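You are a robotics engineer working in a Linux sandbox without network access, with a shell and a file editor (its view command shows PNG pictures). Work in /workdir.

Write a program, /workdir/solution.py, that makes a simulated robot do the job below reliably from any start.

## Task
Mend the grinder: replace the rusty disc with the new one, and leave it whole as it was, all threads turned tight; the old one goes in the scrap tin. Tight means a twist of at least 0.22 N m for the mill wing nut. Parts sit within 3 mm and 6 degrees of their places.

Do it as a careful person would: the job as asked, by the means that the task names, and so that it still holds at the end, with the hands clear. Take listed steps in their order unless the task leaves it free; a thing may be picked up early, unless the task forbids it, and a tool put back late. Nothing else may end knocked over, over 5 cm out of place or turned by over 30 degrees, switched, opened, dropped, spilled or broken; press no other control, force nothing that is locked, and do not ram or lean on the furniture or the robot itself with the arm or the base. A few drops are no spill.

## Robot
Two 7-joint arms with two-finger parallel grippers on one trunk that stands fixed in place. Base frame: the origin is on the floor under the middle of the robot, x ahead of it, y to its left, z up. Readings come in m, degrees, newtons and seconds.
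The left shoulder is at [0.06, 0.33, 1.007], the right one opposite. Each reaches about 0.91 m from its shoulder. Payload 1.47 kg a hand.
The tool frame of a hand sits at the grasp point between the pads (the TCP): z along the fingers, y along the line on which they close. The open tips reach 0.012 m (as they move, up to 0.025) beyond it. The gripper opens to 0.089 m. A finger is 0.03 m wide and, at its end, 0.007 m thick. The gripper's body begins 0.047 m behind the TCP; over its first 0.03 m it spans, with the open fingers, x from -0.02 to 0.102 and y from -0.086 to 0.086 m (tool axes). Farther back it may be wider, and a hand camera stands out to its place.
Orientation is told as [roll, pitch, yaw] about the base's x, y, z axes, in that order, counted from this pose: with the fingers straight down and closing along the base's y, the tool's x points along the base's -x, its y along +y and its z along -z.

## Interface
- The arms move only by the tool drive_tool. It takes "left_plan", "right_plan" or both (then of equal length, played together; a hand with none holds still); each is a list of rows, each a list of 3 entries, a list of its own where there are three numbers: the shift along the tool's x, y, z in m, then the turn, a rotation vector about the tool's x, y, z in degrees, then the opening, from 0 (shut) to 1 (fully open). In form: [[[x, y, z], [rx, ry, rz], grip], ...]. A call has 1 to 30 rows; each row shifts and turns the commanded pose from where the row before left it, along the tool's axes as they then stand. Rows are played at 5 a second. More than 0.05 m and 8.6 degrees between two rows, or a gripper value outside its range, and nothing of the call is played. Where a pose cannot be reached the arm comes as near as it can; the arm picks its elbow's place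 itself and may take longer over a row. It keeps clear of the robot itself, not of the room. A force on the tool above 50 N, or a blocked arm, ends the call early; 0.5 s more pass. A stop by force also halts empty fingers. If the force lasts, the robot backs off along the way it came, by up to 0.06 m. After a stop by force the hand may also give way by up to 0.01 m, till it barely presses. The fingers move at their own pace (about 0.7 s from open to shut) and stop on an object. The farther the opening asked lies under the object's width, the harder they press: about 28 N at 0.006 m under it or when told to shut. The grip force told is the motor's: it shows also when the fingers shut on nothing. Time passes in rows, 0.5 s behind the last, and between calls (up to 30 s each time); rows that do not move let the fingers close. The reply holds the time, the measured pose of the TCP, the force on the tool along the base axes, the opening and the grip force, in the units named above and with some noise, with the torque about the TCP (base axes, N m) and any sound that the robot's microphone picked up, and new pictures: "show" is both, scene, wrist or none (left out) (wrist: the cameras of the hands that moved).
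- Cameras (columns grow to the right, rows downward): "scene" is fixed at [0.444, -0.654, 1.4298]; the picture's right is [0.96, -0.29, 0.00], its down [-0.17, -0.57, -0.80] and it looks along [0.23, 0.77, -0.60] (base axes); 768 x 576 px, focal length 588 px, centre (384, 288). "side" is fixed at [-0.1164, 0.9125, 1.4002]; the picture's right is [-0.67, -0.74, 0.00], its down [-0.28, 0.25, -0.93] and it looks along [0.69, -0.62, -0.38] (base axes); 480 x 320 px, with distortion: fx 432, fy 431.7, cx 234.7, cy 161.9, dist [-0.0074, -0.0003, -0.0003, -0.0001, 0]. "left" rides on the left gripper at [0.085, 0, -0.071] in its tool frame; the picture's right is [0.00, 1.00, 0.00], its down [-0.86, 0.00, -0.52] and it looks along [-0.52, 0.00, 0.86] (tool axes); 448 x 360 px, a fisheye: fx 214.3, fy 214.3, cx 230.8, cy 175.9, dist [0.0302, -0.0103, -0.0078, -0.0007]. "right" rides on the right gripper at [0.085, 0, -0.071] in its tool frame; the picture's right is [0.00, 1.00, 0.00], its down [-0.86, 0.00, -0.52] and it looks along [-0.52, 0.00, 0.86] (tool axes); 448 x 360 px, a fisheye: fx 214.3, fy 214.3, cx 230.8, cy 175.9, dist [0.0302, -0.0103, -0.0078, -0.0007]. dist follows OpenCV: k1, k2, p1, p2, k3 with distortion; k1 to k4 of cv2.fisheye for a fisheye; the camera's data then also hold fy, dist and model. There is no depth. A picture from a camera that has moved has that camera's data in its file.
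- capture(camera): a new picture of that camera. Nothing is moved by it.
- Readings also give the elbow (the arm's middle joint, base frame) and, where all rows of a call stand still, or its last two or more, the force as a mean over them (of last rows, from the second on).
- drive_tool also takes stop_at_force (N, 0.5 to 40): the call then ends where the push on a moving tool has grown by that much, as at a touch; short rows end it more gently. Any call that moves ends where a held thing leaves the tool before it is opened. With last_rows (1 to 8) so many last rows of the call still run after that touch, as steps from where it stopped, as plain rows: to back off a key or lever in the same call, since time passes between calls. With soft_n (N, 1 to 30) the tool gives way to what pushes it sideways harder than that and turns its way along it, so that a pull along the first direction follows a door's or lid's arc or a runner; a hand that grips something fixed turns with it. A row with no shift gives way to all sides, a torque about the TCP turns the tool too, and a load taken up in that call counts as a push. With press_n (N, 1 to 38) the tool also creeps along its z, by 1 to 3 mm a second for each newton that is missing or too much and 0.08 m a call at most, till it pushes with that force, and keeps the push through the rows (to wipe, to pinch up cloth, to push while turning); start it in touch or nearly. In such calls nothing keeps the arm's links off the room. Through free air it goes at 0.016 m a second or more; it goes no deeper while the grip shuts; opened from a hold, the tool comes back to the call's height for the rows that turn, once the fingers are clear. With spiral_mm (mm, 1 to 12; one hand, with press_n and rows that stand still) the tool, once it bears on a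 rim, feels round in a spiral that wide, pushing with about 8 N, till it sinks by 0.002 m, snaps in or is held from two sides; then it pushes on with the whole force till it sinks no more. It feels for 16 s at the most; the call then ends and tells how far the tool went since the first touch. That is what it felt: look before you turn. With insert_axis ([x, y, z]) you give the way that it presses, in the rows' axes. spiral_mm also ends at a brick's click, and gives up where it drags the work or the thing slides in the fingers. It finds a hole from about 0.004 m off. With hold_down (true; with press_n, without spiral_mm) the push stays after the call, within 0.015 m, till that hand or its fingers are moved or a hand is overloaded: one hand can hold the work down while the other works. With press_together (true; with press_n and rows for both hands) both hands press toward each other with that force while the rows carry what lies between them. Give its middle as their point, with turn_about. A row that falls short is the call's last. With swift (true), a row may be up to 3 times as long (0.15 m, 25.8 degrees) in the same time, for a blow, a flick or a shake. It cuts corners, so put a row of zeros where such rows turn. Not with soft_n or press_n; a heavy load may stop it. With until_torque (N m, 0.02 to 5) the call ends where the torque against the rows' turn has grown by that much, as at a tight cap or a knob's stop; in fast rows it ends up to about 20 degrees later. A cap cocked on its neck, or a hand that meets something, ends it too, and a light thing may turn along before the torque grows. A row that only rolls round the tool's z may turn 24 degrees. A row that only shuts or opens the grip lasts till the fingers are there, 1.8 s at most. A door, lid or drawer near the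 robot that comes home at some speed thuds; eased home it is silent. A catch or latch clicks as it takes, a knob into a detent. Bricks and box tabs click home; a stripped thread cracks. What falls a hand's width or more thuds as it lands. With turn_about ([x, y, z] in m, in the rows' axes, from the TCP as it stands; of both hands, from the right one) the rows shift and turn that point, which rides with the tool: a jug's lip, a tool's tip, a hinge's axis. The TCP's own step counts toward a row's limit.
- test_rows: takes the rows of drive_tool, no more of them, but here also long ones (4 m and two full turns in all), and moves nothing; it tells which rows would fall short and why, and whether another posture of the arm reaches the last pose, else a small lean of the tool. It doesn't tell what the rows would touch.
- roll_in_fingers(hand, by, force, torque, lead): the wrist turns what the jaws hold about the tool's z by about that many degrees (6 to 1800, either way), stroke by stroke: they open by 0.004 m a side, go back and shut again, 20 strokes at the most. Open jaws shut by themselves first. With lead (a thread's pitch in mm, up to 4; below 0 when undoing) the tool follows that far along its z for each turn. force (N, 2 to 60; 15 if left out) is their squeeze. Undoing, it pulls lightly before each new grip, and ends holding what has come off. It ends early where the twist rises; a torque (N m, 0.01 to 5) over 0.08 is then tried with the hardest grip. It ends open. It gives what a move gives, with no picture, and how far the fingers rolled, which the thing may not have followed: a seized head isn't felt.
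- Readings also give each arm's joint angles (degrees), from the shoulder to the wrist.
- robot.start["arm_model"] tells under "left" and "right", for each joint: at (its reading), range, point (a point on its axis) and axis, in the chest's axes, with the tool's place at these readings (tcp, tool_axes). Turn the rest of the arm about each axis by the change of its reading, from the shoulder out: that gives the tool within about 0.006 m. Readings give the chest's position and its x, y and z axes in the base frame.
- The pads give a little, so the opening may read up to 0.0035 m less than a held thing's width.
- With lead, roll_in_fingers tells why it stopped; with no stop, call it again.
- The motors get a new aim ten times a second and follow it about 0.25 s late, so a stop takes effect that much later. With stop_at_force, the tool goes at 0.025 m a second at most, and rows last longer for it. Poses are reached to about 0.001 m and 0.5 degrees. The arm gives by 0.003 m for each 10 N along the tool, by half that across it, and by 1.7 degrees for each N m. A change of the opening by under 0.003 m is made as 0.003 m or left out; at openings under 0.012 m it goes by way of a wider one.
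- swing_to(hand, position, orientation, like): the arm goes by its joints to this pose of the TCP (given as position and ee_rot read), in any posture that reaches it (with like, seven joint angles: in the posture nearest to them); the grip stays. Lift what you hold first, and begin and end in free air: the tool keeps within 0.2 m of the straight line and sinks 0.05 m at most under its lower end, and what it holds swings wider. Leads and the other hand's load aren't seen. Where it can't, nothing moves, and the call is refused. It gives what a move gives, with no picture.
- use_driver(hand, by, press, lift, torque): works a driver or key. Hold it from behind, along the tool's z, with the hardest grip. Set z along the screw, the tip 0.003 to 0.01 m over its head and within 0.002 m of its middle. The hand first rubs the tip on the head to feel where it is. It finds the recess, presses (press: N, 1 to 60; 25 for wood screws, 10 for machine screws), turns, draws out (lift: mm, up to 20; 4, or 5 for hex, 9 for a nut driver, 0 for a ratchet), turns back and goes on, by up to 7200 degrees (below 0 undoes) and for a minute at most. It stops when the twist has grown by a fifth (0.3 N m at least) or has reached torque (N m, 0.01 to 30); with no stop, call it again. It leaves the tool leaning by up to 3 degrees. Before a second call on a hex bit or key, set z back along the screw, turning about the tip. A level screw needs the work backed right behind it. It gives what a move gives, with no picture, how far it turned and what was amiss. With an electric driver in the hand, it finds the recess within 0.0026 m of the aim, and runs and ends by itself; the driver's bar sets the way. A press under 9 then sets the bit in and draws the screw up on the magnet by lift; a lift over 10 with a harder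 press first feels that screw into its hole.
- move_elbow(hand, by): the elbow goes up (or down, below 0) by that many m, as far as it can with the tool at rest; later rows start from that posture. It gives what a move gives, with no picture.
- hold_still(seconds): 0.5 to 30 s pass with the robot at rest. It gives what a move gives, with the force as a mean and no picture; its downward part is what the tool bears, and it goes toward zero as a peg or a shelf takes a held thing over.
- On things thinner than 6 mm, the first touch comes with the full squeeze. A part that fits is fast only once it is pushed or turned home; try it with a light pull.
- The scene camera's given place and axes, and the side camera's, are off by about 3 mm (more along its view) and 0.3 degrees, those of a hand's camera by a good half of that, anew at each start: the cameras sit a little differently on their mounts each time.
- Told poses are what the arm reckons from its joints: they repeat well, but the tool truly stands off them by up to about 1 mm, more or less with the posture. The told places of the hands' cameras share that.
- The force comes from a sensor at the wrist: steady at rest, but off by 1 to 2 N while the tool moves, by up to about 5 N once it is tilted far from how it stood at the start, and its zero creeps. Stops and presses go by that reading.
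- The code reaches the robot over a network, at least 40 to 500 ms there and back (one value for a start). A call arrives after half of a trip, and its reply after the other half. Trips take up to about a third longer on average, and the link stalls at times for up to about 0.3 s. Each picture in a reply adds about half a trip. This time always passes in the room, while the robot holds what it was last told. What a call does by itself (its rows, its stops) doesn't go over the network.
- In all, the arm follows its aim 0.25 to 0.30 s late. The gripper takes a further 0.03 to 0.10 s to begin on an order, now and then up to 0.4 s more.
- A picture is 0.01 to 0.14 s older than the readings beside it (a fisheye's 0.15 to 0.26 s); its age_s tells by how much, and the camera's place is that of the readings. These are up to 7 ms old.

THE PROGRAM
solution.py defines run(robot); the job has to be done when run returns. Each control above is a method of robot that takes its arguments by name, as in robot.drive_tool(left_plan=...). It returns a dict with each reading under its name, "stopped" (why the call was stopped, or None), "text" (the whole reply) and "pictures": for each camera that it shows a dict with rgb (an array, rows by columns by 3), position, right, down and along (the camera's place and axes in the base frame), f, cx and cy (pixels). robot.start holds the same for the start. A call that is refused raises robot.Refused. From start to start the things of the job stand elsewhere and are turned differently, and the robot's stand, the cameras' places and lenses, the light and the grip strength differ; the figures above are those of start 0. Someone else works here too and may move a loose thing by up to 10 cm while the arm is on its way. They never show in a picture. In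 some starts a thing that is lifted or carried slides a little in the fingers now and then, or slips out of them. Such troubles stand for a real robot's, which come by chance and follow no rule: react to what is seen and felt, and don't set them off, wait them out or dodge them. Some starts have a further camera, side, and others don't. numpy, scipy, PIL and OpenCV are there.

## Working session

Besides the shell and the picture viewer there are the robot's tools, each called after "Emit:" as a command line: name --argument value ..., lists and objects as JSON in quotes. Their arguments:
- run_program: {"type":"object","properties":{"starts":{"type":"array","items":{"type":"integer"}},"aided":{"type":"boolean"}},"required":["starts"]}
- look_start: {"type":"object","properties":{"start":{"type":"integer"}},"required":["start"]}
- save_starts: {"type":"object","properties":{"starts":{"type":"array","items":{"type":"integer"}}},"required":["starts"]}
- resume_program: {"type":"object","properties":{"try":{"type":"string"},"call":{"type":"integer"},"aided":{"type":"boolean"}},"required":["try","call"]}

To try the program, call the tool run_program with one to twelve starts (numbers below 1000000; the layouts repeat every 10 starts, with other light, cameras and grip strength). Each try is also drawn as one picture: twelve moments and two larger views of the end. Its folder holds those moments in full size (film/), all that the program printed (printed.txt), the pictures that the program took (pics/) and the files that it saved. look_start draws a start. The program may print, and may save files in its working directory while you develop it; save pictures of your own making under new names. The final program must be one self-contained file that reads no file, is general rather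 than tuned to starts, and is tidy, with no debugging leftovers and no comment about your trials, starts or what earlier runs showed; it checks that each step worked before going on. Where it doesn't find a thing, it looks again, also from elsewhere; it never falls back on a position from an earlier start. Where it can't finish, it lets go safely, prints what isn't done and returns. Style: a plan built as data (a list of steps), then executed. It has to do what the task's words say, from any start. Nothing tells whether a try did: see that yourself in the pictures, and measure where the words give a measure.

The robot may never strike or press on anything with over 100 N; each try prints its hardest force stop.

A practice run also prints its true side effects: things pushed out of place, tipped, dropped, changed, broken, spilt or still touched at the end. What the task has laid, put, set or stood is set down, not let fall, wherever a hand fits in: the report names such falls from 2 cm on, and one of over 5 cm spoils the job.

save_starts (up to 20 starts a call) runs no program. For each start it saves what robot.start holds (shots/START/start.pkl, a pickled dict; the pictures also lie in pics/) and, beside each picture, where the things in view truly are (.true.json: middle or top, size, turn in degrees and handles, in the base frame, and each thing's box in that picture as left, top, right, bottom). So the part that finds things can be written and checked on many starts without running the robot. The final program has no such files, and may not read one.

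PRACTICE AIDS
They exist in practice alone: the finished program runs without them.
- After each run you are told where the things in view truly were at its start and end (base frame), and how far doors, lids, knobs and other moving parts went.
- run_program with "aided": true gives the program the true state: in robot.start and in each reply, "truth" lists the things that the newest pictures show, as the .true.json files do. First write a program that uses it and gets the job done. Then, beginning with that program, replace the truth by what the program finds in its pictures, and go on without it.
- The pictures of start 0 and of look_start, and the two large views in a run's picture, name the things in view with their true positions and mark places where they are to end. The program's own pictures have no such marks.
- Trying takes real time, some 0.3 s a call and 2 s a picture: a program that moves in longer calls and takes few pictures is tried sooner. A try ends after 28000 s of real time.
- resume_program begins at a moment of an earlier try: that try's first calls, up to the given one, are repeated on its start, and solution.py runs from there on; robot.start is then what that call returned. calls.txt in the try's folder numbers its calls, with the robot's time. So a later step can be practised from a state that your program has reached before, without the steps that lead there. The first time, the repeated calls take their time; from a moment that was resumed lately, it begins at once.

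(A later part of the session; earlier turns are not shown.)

Emit:
run_program --starts '[210,211,212,213,214,215,216,217,218,219]'

```text
start 210: the program ran to its end; ended at 773 s after 411 calls; force stops 0; side effects: none; picture: runs/068_start210/film.png
truly, at the start (base frame, m): spare corn grinder middle [0.694, 0.257, 0.801], turned -51.0 degrees; fixed grinding ring middle [0.708, 0.268, 0.804], turned -51.0 degrees; new disc middle [0.628, 0.059, 0.74], turned 76.0 degrees; brass thrust cup middle [0.708, 0.268, 0.838], turned -51.0 degrees; red mill yoke middle [0.708, 0.268, 0.865], turned -51.0 degrees; mill wing nut middle [0.667, 0.319, 0.867], turned -51.0 degrees; mill wing nut middle [0.749, 0.216, 0.867], turned -51.0 degrees; rusty disc middle [0.708, 0.268, 0.819], turned -51.0 degrees; scrap tin top [0.72, -0.203, 0.734], turned -92.0 degrees
truly, at the end (base frame, m): spare corn grinder middle [0.685, 0.258, 0.801], turned -51.0 degrees; fixed grinding ring middle [0.699, 0.269, 0.804], turned -51.0 degrees; new disc middle [0.698, 0.269, 0.819], turned 128.0 degrees; brass thrust cup middle [0.698, 0.269, 0.838], turned 20.0 degrees; red mill yoke middle [0.699, 0.269, 0.865], turned -51.0 degrees; mill wing nut middle [0.657, 0.32, 0.867], turned 104.0 degrees; mill wing nut middle [0.74, 0.217, 0.867], turned -73.0 degrees; rusty disc middle [0.718, -0.205, 0.744], turned -139.0 degrees; scrap tin top [0.72, -0.203, 0.734], turned -92.0 degrees
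The grinder is mended and the rusty disc lies in the scrap tin.

start 211: the program ran to its end; ended at 912 s after 403 calls; force stops 0; side effects: none; picture: runs/068_start211/film.png
truly, at the start (base frame, m): spare corn grinder middle [0.711, 0.262, 0.801], turned -85.0 degrees; fixed grinding ring middle [0.728, 0.264, 0.804], turned -85.0 degrees; new disc middle [0.671, 0.034, 0.74], turned -174.0 degrees; brass thrust cup middle [0.728, 0.264, 0.838], turned -85.0 degrees; red mill yoke middle [0.728, 0.264, 0.865], turned -85.0 degrees; mill wing nut middle [0.722, 0.329, 0.867], turned -85.0 degrees; mill wing nut middle [0.734, 0.198, 0.867], turned -85.0 degrees; rusty disc middle [0.728, 0.264, 0.819], turned -85.0 degrees; scrap tin top [0.682, -0.128, 0.734], turned 149.0 degrees
truly, at the end (base frame, m): spare corn grinder middle [0.711, 0.262, 0.801], turned -85.0 degrees; fixed grinding ring middle [0.729, 0.264, 0.804], turned -85.0 degrees; new disc middle [0.729, 0.265, 0.819], turned -144.0 degrees; brass thrust cup middle [0.729, 0.265, 0.838], turned -64.0 degrees; red mill yoke middle [0.73, 0.265, 0.865], turned -85.0 degrees; mill wing nut middle [0.723, 0.33, 0.867], turned -108.0 degrees; mill wing nut middle [0.735, 0.198, 0.867], turned -107.0 degrees; rusty disc middle [0.677, -0.132, 0.744], turned -72.0 degrees; scrap tin top [0.682, -0.128, 0.734], turned 149.0 degrees
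The grinder is mended and the rusty disc lies in the scrap tin.

start 212: the program ran to its end; ended at 916 s after 445 calls; force stops 0; side effects: none; picture: runs/068_start212/film.png
truly, at the start (base frame, m): spare corn grinder middle [0.702, 0.37, 0.801], turned -134.0 degrees; fixed grinding ring middle [0.715, 0.358, 0.804], turned -134.0 degrees; new disc middle [0.747, 0.114, 0.74], turned 61.0 degrees; brass thrust cup middle [0.715, 0.358, 0.838], turned -134.0 degrees; red mill yoke middle [0.715, 0.358, 0.865], turned -134.0 degrees; mill wing nut middle [0.76, 0.406, 0.867], turned -134.0 degrees; mill wing nut middle [0.669, 0.31, 0.867], turned -134.0 degrees; rusty disc middle [0.715, 0.358, 0.819], turned -134.0 degrees; scrap tin top [0.765, -0.104, 0.734], turned -89.0 degrees
truly, at the end (base frame, m): spare corn grinder middle [0.691, 0.365, 0.801], turned -134.0 degrees; fixed grinding ring middle [0.704, 0.353, 0.804], turned -121.0 degrees; new disc middle [0.704, 0.353, 0.819], turned 46.0 degrees; brass thrust cup middle [0.704, 0.353, 0.838], turned 179.0 degrees; red mill yoke middle [0.704, 0.353, 0.865], turned -134.0 degrees; mill wing nut middle [0.75, 0.4, 0.867], turned 25.0 degrees; mill wing nut middle [0.658, 0.305, 0.867], turned -160.0 degrees; rusty disc middle [0.764, -0.106, 0.744], turned 168.0 degrees; scrap tin top [0.765, -0.104, 0.734], turned -89.0 degrees
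take off the second wing nut: the second wing nut slipped out of the fingers
take off the second wing nut: the fingers missed the second wing nut
put on the yoke: the yoke slipped out of the fingers
The grinder is mended and the rusty disc lies in the scrap tin.

start 213: the program ran to its end; ended at 986 s after 482 calls; force stops 0; side effects: none; picture: runs/068_start213/film.png
truly, at the start (base frame, m): spare corn grinder middle [0.723, 0.168, 0.801], turned -64.0 degrees; fixed grinding ring middle [0.738, 0.176, 0.804], turned -64.0 degrees; new disc middle [0.578, -0.026, 0.74], turned 106.0 degrees; brass thrust cup middle [0.738, 0.176, 0.838], turned -64.0 degrees; red mill yoke middle [0.738, 0.176, 0.865], turned -64.0 degrees; mill wing nut middle [0.709, 0.235, 0.867], turned -64.0 degrees; mill wing nut middle [0.768, 0.117, 0.867], turned -64.0 degrees; rusty disc middle [0.738, 0.176, 0.819], turned -64.0 degrees; scrap tin top [0.703, -0.248, 0.734], turned -92.0 degrees
truly, at the end (base frame, m): spare corn grinder middle [0.719, 0.162, 0.801], turned -65.0 degrees; fixed grinding ring middle [0.734, 0.17, 0.804], turned -67.0 degrees; new disc middle [0.735, 0.169, 0.819], turned 175.0 degrees; brass thrust cup middle [0.736, 0.169, 0.838], turned 16.0 degrees; red mill yoke middle [0.736, 0.169, 0.865], turned -65.0 degrees; mill wing nut middle [0.707, 0.23, 0.867], turned 86.0 degrees; mill wing nut middle [0.763, 0.11, 0.867], turned -91.0 degrees; rusty disc middle [0.699, -0.246, 0.744], turned -23.0 degrees; scrap tin top [0.703, -0.248, 0.734], turned -92.0 degrees
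The grinder is mended and the rusty disc lies in the scrap tin.

start 214: the program ran to its end; ended at 900 s after 487 calls; force stops 0; side effects: none; picture: runs/068_start214/film.png
truly, at the start (base frame, m): spare corn grinder middle [0.701, 0.199, 0.801], turned -114.0 degrees; fixed grinding ring middle [0.718, 0.192, 0.804], turned -114.0 degrees; new disc middle [0.619, -0.052, 0.74], turned -179.0 degrees; brass thrust cup middle [0.718, 0.192, 0.838], turned -114.0 degrees; red mill yoke middle [0.718, 0.192, 0.865], turned -114.0 degrees; mill wing nut middle [0.744, 0.253, 0.867], turned -114.0 degrees; mill wing nut middle [0.691, 0.132, 0.867], turned -114.0 degrees; rusty disc middle [0.718, 0.192, 0.819], turned -114.0 degrees; scrap tin top [0.741, -0.302, 0.734], turned -90.0 degrees
truly, at the end (base frame, m): spare corn grinder middle [0.701, 0.199, 0.801], turned -114.0 degrees; fixed grinding ring middle [0.717, 0.192, 0.804], turned -113.0 degrees; new disc middle [0.716, 0.192, 0.819], turned -114.0 degrees; brass thrust cup middle [0.716, 0.192, 0.838], turned -129.0 degrees; red mill yoke middle [0.717, 0.191, 0.865], turned -113.0 degrees; mill wing nut middle [0.743, 0.252, 0.867], turned -138.0 degrees; mill wing nut middle [0.69, 0.131, 0.867], turned 44.0 degrees; rusty disc middle [0.738, -0.304, 0.744], turned -87.0 degrees; scrap tin top [0.741, -0.302, 0.734], turned -90.0 degrees
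take off the thrust cup: the thrust cup slipped out of the fingers
The grinder is mended and the rusty disc lies in the scrap tin.

start 215: the program ran to its end; ended at 736 s after 408 calls; force stops 0; side effects: none; picture: runs/068_start215/film.png
truly, at the start (base frame, m): spare corn grinder middle [0.726, 0.387, 0.801], turned -76.0 degrees; fixed grinding ring middle [0.743, 0.392, 0.804], turned -76.0 degrees; new disc middle [0.584, 0.177, 0.74], turned -142.0 degrees; brass thrust cup middle [0.743, 0.392, 0.838], turned -76.0 degrees; red mill yoke middle [0.743, 0.392, 0.865], turned -76.0 degrees; mill wing nut middle [0.727, 0.456, 0.867], turned -76.0 degrees; mill wing nut middle [0.759, 0.328, 0.867], turned -76.0 degrees; rusty disc middle [0.743, 0.392, 0.819], turned -76.0 degrees; scrap tin top [0.712, 0.009, 0.734], turned -94.0 degrees
truly, at the end (base frame, m): spare corn grinder middle [0.715, 0.389, 0.801], turned -76.0 degrees; fixed grinding ring middle [0.732, 0.393, 0.804], turned -76.0 degrees; new disc middle [0.732, 0.392, 0.819], turned -136.0 degrees; brass thrust cup middle [0.731, 0.392, 0.838], turned -64.0 degrees; red mill yoke middle [0.732, 0.393, 0.865], turned -76.0 degrees; mill wing nut middle [0.716, 0.457, 0.867], turned -98.0 degrees; mill wing nut middle [0.747, 0.328, 0.867], turned -100.0 degrees; rusty disc middle [0.706, 0.011, 0.744], turned -116.0 degrees; scrap tin top [0.712, 0.009, 0.734], turned -94.0 degrees
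put on the thrust cup: the thrust cup slipped out of the fingers
The grinder is mended and the rusty disc lies in the scrap tin.

start 216: the program ran to its end; ended at 793 s after 401 calls; force stops 0; side effects: none; picture: runs/068_start216/film.png
truly, at the start (base frame, m): spare corn grinder middle [0.704, 0.237, 0.801], turned -111.0 degrees; fixed grinding ring middle [0.72, 0.231, 0.804], turned -111.0 degrees; new disc middle [0.744, 0.036, 0.74], turned 157.0 degrees; brass thrust cup middle [0.72, 0.231, 0.838], turned -111.0 degrees; red mill yoke middle [0.72, 0.231, 0.865], turned -111.0 degrees; mill wing nut middle [0.744, 0.293, 0.867], turned -111.0 degrees; mill wing nut middle [0.696, 0.17, 0.867], turned -111.0 degrees; rusty disc middle [0.72, 0.231, 0.819], turned -111.0 degrees; scrap tin top [0.723, -0.183, 0.734], turned -89.0 degrees
truly, at the end (base frame, m): spare corn grinder middle [0.703, 0.238, 0.801], turned -111.0 degrees; fixed grinding ring middle [0.719, 0.232, 0.804], turned -110.0 degrees; new disc middle [0.719, 0.233, 0.819], turned -172.0 degrees; brass thrust cup middle [0.719, 0.232, 0.838], turned -179.0 degrees; red mill yoke middle [0.719, 0.232, 0.865], turned -111.0 degrees; mill wing nut middle [0.743, 0.294, 0.867], turned -138.0 degrees; mill wing nut middle [0.696, 0.17, 0.867], turned 49.0 degrees; rusty disc middle [0.721, -0.185, 0.744], turned -138.0 degrees; scrap tin top [0.723, -0.183, 0.734], turned -89.0 degrees
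The grinder is mended and the rusty disc lies in the scrap tin.

start 217: the program ran to its end; ended at 840 s after 448 calls; force stops 0; side effects: none; picture: runs/068_start217/film.png
truly, at the start (base frame, m): spare corn grinder middle [0.728, 0.316, 0.801], turned -113.0 degrees; fixed grinding ring middle [0.744, 0.31, 0.804], turned -113.0 degrees; new disc middle [0.612, -0.011, 0.74], turned 27.0 degrees; brass thrust cup middle [0.744, 0.31, 0.838], turned -113.0 degrees; red mill yoke middle [0.744, 0.31, 0.865], turned -113.0 degrees; mill wing nut middle [0.77, 0.37, 0.867], turned -113.0 degrees; mill wing nut middle [0.717, 0.249, 0.867], turned -113.0 degrees; rusty disc middle [0.744, 0.31, 0.819], turned -113.0 degrees; scrap tin top [0.767, -0.143, 0.734], turned -85.0 degrees
truly, at the end (base frame, m): spare corn grinder middle [0.727, 0.316, 0.801], turned -113.0 degrees; fixed grinding ring middle [0.743, 0.309, 0.804], turned -113.0 degrees; new disc middle [0.743, 0.309, 0.819], turned 7.0 degrees; brass thrust cup middle [0.743, 0.309, 0.838], turned -137.0 degrees; red mill yoke middle [0.743, 0.31, 0.865], turned -113.0 degrees; mill wing nut middle [0.769, 0.369, 0.867], turned 36.0 degrees; mill wing nut middle [0.717, 0.248, 0.867], turned 43.0 degrees; rusty disc middle [0.76, -0.146, 0.744], turned -135.0 degrees; scrap tin top [0.767, -0.143, 0.734], turned -85.0 degrees
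The grinder is mended and the rusty disc lies in the scrap tin.

start 218: the program ran to its end; ended at 780 s after 430 calls; force stops 0; side effects: none; picture: runs/068_start218/film.png
truly, at the start (base frame, m): spare corn grinder middle [0.707, 0.141, 0.801], turned -95.0 degrees; fixed grinding ring middle [0.725, 0.139, 0.804], turned -95.0 degrees; new disc middle [0.715, -0.042, 0.74], turned 176.0 degrees; brass thrust cup middle [0.725, 0.139, 0.838], turned -95.0 degrees; red mill yoke middle [0.725, 0.139, 0.865], turned -95.0 degrees; mill wing nut middle [0.731, 0.205, 0.867], turned -95.0 degrees; mill wing nut middle [0.719, 0.073, 0.867], turned -95.0 degrees; rusty disc middle [0.725, 0.139, 0.819], turned -95.0 degrees; scrap tin top [0.734, -0.172, 0.734], turned -92.0 degrees
truly, at the end (base frame, m): spare corn grinder middle [0.706, 0.142, 0.801], turned -95.0 degrees; fixed grinding ring middle [0.724, 0.14, 0.804], turned -96.0 degrees; new disc middle [0.724, 0.141, 0.819], turned -155.0 degrees; brass thrust cup middle [0.723, 0.141, 0.838], turned -86.0 degrees; red mill yoke middle [0.724, 0.14, 0.865], turned -96.0 degrees; mill wing nut middle [0.73, 0.206, 0.867], turned 65.0 degrees; mill wing nut middle [0.717, 0.075, 0.867], turned 63.0 degrees; rusty disc middle [0.725, -0.172, 0.744], turned -77.0 degrees; scrap tin top [0.734, -0.171, 0.734], turned -92.0 degrees
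The grinder is mended and the rusty disc lies in the scrap tin.

start 219: the program ran to its end; ended at 784 s after 405 calls; force stops 0; side effects: none; picture: runs/068_start219/film.png
truly, at the start (base frame, m): spare corn grinder middle [0.727, 0.278, 0.801], turned -68.0 degrees; fixed grinding ring middle [0.744, 0.285, 0.804], turned -68.0 degrees; new disc middle [0.576, 0.098, 0.74], turned 75.0 degrees; brass thrust cup middle [0.744, 0.285, 0.838], turned -68.0 degrees; red mill yoke middle [0.744, 0.285, 0.865], turned -68.0 degrees; mill wing nut middle [0.719, 0.346, 0.867], turned -68.0 degrees; mill wing nut middle [0.768, 0.223, 0.867], turned -68.0 degrees; rusty disc middle [0.744, 0.285, 0.819], turned -68.0 degrees; scrap tin top [0.711, -0.015, 0.734], turned -7.0 degrees; scrap tin middle [0.711, -0.015, 0.741], turned -7.0 degrees
truly, at the end (base frame, m): spare corn grinder middle [0.725, 0.279, 0.801], turned -68.0 degrees; fixed grinding ring middle [0.742, 0.285, 0.804], turned -68.0 degrees; new disc middle [0.742, 0.285, 0.819], turned 112.0 degrees; brass thrust cup middle [0.741, 0.285, 0.838], turned -52.0 degrees; red mill yoke middle [0.742, 0.284, 0.865], turned -68.0 degrees; mill wing nut middle [0.717, 0.346, 0.867], turned -89.0 degrees; mill wing nut middle [0.766, 0.224, 0.867], turned 92.0 degrees; rusty disc middle [0.705, -0.013, 0.744], turned -118.0 degrees; scrap tin top [0.711, -0.015, 0.734], turned -7.0 degrees
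The grinder is mended and the rusty disc lies in the scrap tin.
```

```bash
cd /workdir/dev; cmp ../solution.py final_v13.py && echo same; cat ends.py; python ends.py 068; ls -la m.png ../m.png 2>/dev/null; for s in 210 211 212 213 214 215 216 217 218 219; do echo == $s; cat ../runs/068_start$s/printed.txt; done
```

```text
same
import sys,glob
from PIL import Image, ImageDraw
runs=sorted(glob.glob(f'/workdir/runs/{sys.argv[1]}_start*'));W,H=384,330
m=Image.new('RGB',(W*4,H*((len(runs)+3)//4)))
for i,r in enumerate(runs):
    f=sorted(glob.glob(r+'/film/*'));f=[x for x in f if x.endswith(('png','jpg'))]
    im=Image.open(f[int(sys.argv[2]) if len(sys.argv)>2 else -1]).convert('RGB');w,h=im.size
    im=im.crop((int(w*.2),int(h*.12),int(w*.9),int(h*.92))).resize((W,H));ImageDraw.Draw(im).text((4,4),r[-8:],fill='yellow');m.paste(im,(W*(i%4),H*(i//4)))
m.save('m.png')
-rw-r--r-- 1 agent agent 1706855 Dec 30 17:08 m.png
== 210
The grinder is mended and the rusty disc lies in the scrap tin.
== 211
The grinder is mended and the rusty disc lies in the scrap tin.
== 212
take off the second wing nut: the second wing nut slipped out of the fingers
take off the second wing nut: the fingers missed the second wing nut
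put on the yoke: the yoke slipped out of the fingers
The grinder is mended and the rusty disc lies in the scrap tin.
== 213
The grinder is mended and the rusty disc lies in the scrap tin.
== 214
take off the thrust cup: the thrust cup slipped out of the fingers
The grinder is mended and the rusty disc lies in the scrap tin.
== 215
put on the thrust cup: the thrust cup slipped out of the fingers
The grinder is mended and the rusty disc lies in the scrap tin.
== 216
The grinder is mended and the rusty disc lies in the scrap tin.
== 217
The grinder is mended and the rusty disc lies in the scrap tin.
== 218
The grinder is mended and the rusty disc lies in the scrap tin.
== 219
The grinder is mended and the rusty disc lies in the scrap tin.
```

View /workdir/dev/m.png

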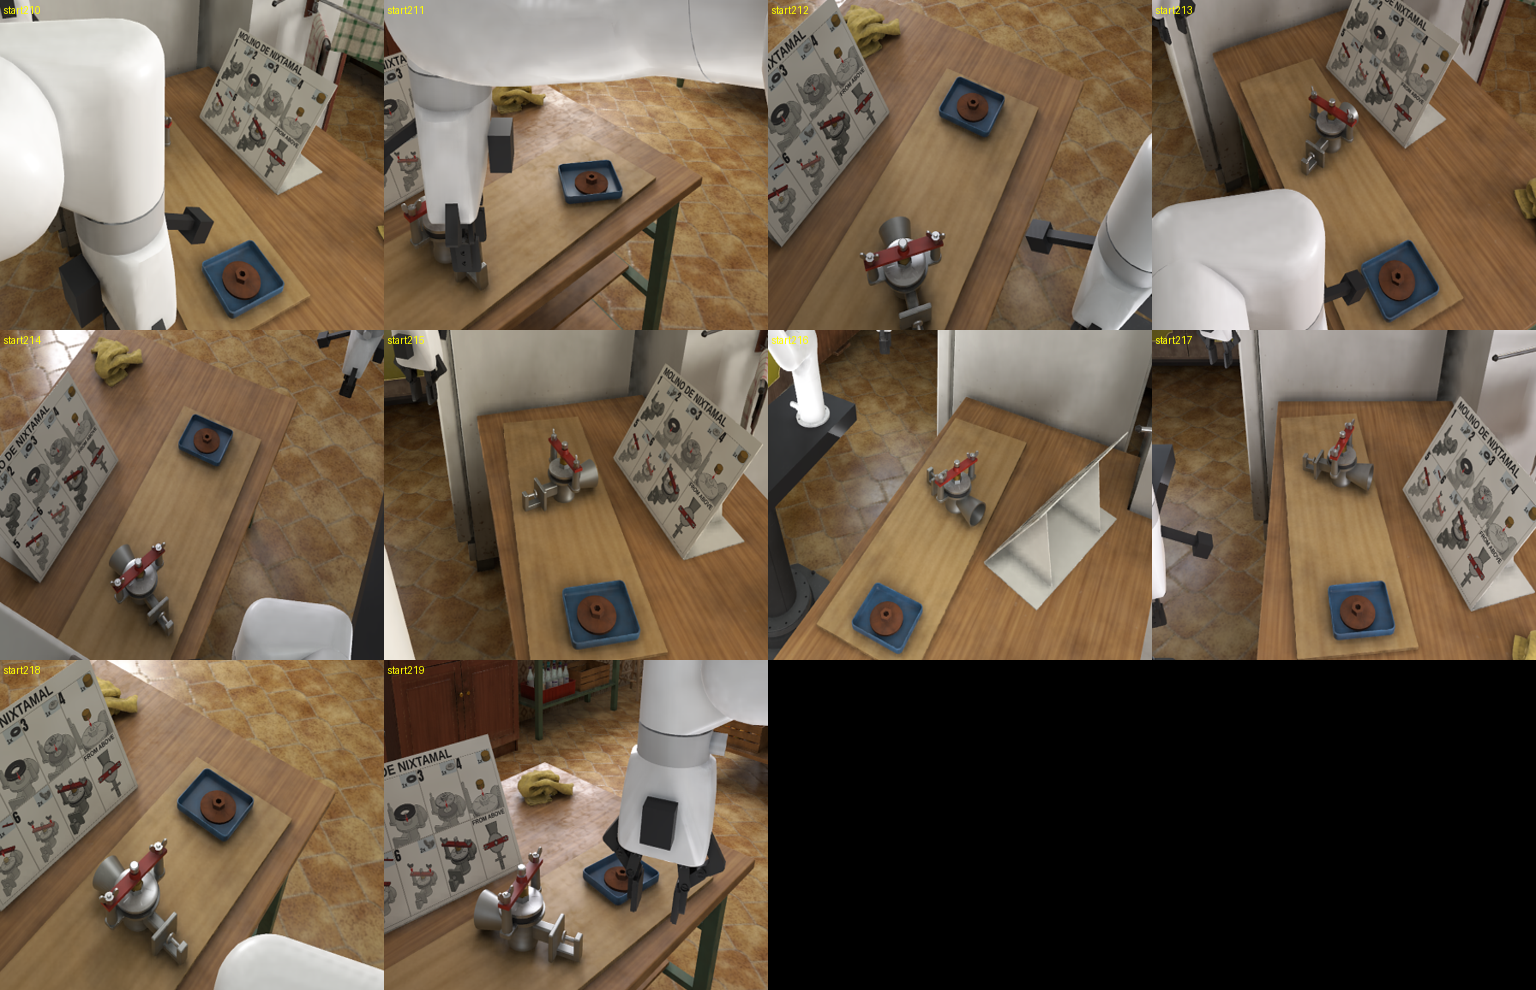

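View /workdir/runs/068_start212/film.png

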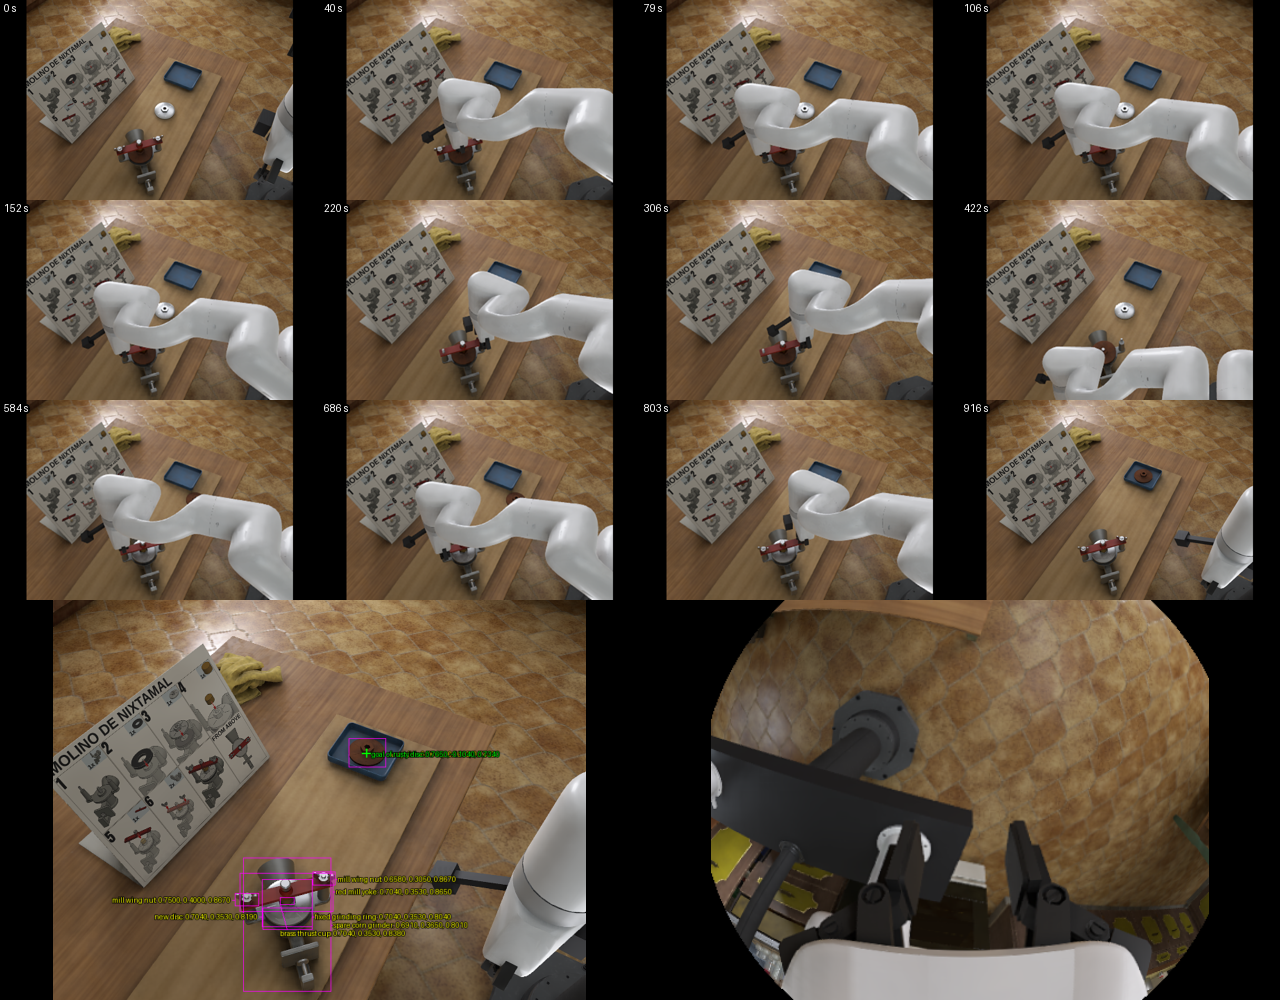

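```bash
cd /workdir; grep -n "^TIGHT\|^SNUG" solution.py; head -5 runs/068_start212/calls.txt | cut -c1-250; grep -n "def screw_on" -A45 solution.py | head -80
```

```text
831:SNUG, TIGHT = 0.14, 0.34  # N m; the latter has a margin over the 0.22 asked for
1 2.9 s drive_tool
2 6.3 s swing_to
3 10.6 s drive_tool
4 10.9 s capture
5 13.7 s swing_to
1673:    def screw_on(self, name):
1674-        arm, nut = self.left, self.parts[name]
1675-        if not nut.mounted or nut.rise > THREAD + SEATED:
1676-            self.insert(nut, THREAD)
1677-        grasp = self.reach_for(arm, nut)
1678-        if not nut.mounted:
1679-            raise Setback(f"the {name} fell off its stud")
1680-        axis, yaw = grasp.stance[:3].copy(), grasp.stance[3]
1681-        for _ in range(22):
1682-            low, high = arm.yaw_range
1683-            yaw += 180 * (yaw + 180 < high)
1684-            axis[2] = max(axis[2], self.level + nut.seat.p[2] + BY_HUB.z)
1685-            if self.stroke(axis, yaw, -min(180, yaw - low), until_torque=SNUG) and self.tighten(axis):
1686-                break
1687-            yaw = arm.now[3]
1688-        else:
1689-            raise Setback(f"the {name} doesn't come tight")
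1690-        self.let_go(arm)
1691-        self.confirm_seated(nut)
1692-
1693-    def put_back(self):
1694-        for _ in range(3):
1695-            shift, angle = (self.home.p - self.grinder.p)[:2], wrap(self.home.yaw - self.grinder.yaw)
1696-            if norm(shift) < 0.015 and abs(angle) < 12:
1697-                return
1698-            self.slide_grinder(shift, angle)
1699-        raise Setback("the grinder doesn't go back to its place")
1700-
1701-    def over_tin(self, arm):
1702-        p = self.tin.p + (TIN_FLOOR + GRIPS[DISC][0].z) * UP
1703-        return arm.leaned(stance(p - np.r_[0.005 * arm.outward(p), 0], arm.easy_yaw(p)))
1704-
1705-    def arm_for_tin(self):
1706-        left, right = (norm(self.over_tin(arm)[4:]) for arm in self.arms)
1707-        return self.left if left <= max(10, right) else self.right
1708-
1709-    def scrap(self):
1710-        disc = self.parts["rusty disc"]
1711-        if self.scrapped:
1712-            return
1713-        arm = self.arm_for_tin()
1714-        self.bring_to(arm, disc)
1715-        self.pick(arm, disc)
1716-        for _ in range(4):
1717-            planned = self.over_tin(arm)
1718-            self.travel(arm, arm.drawn_in(raised(planned, 0.06)))
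```

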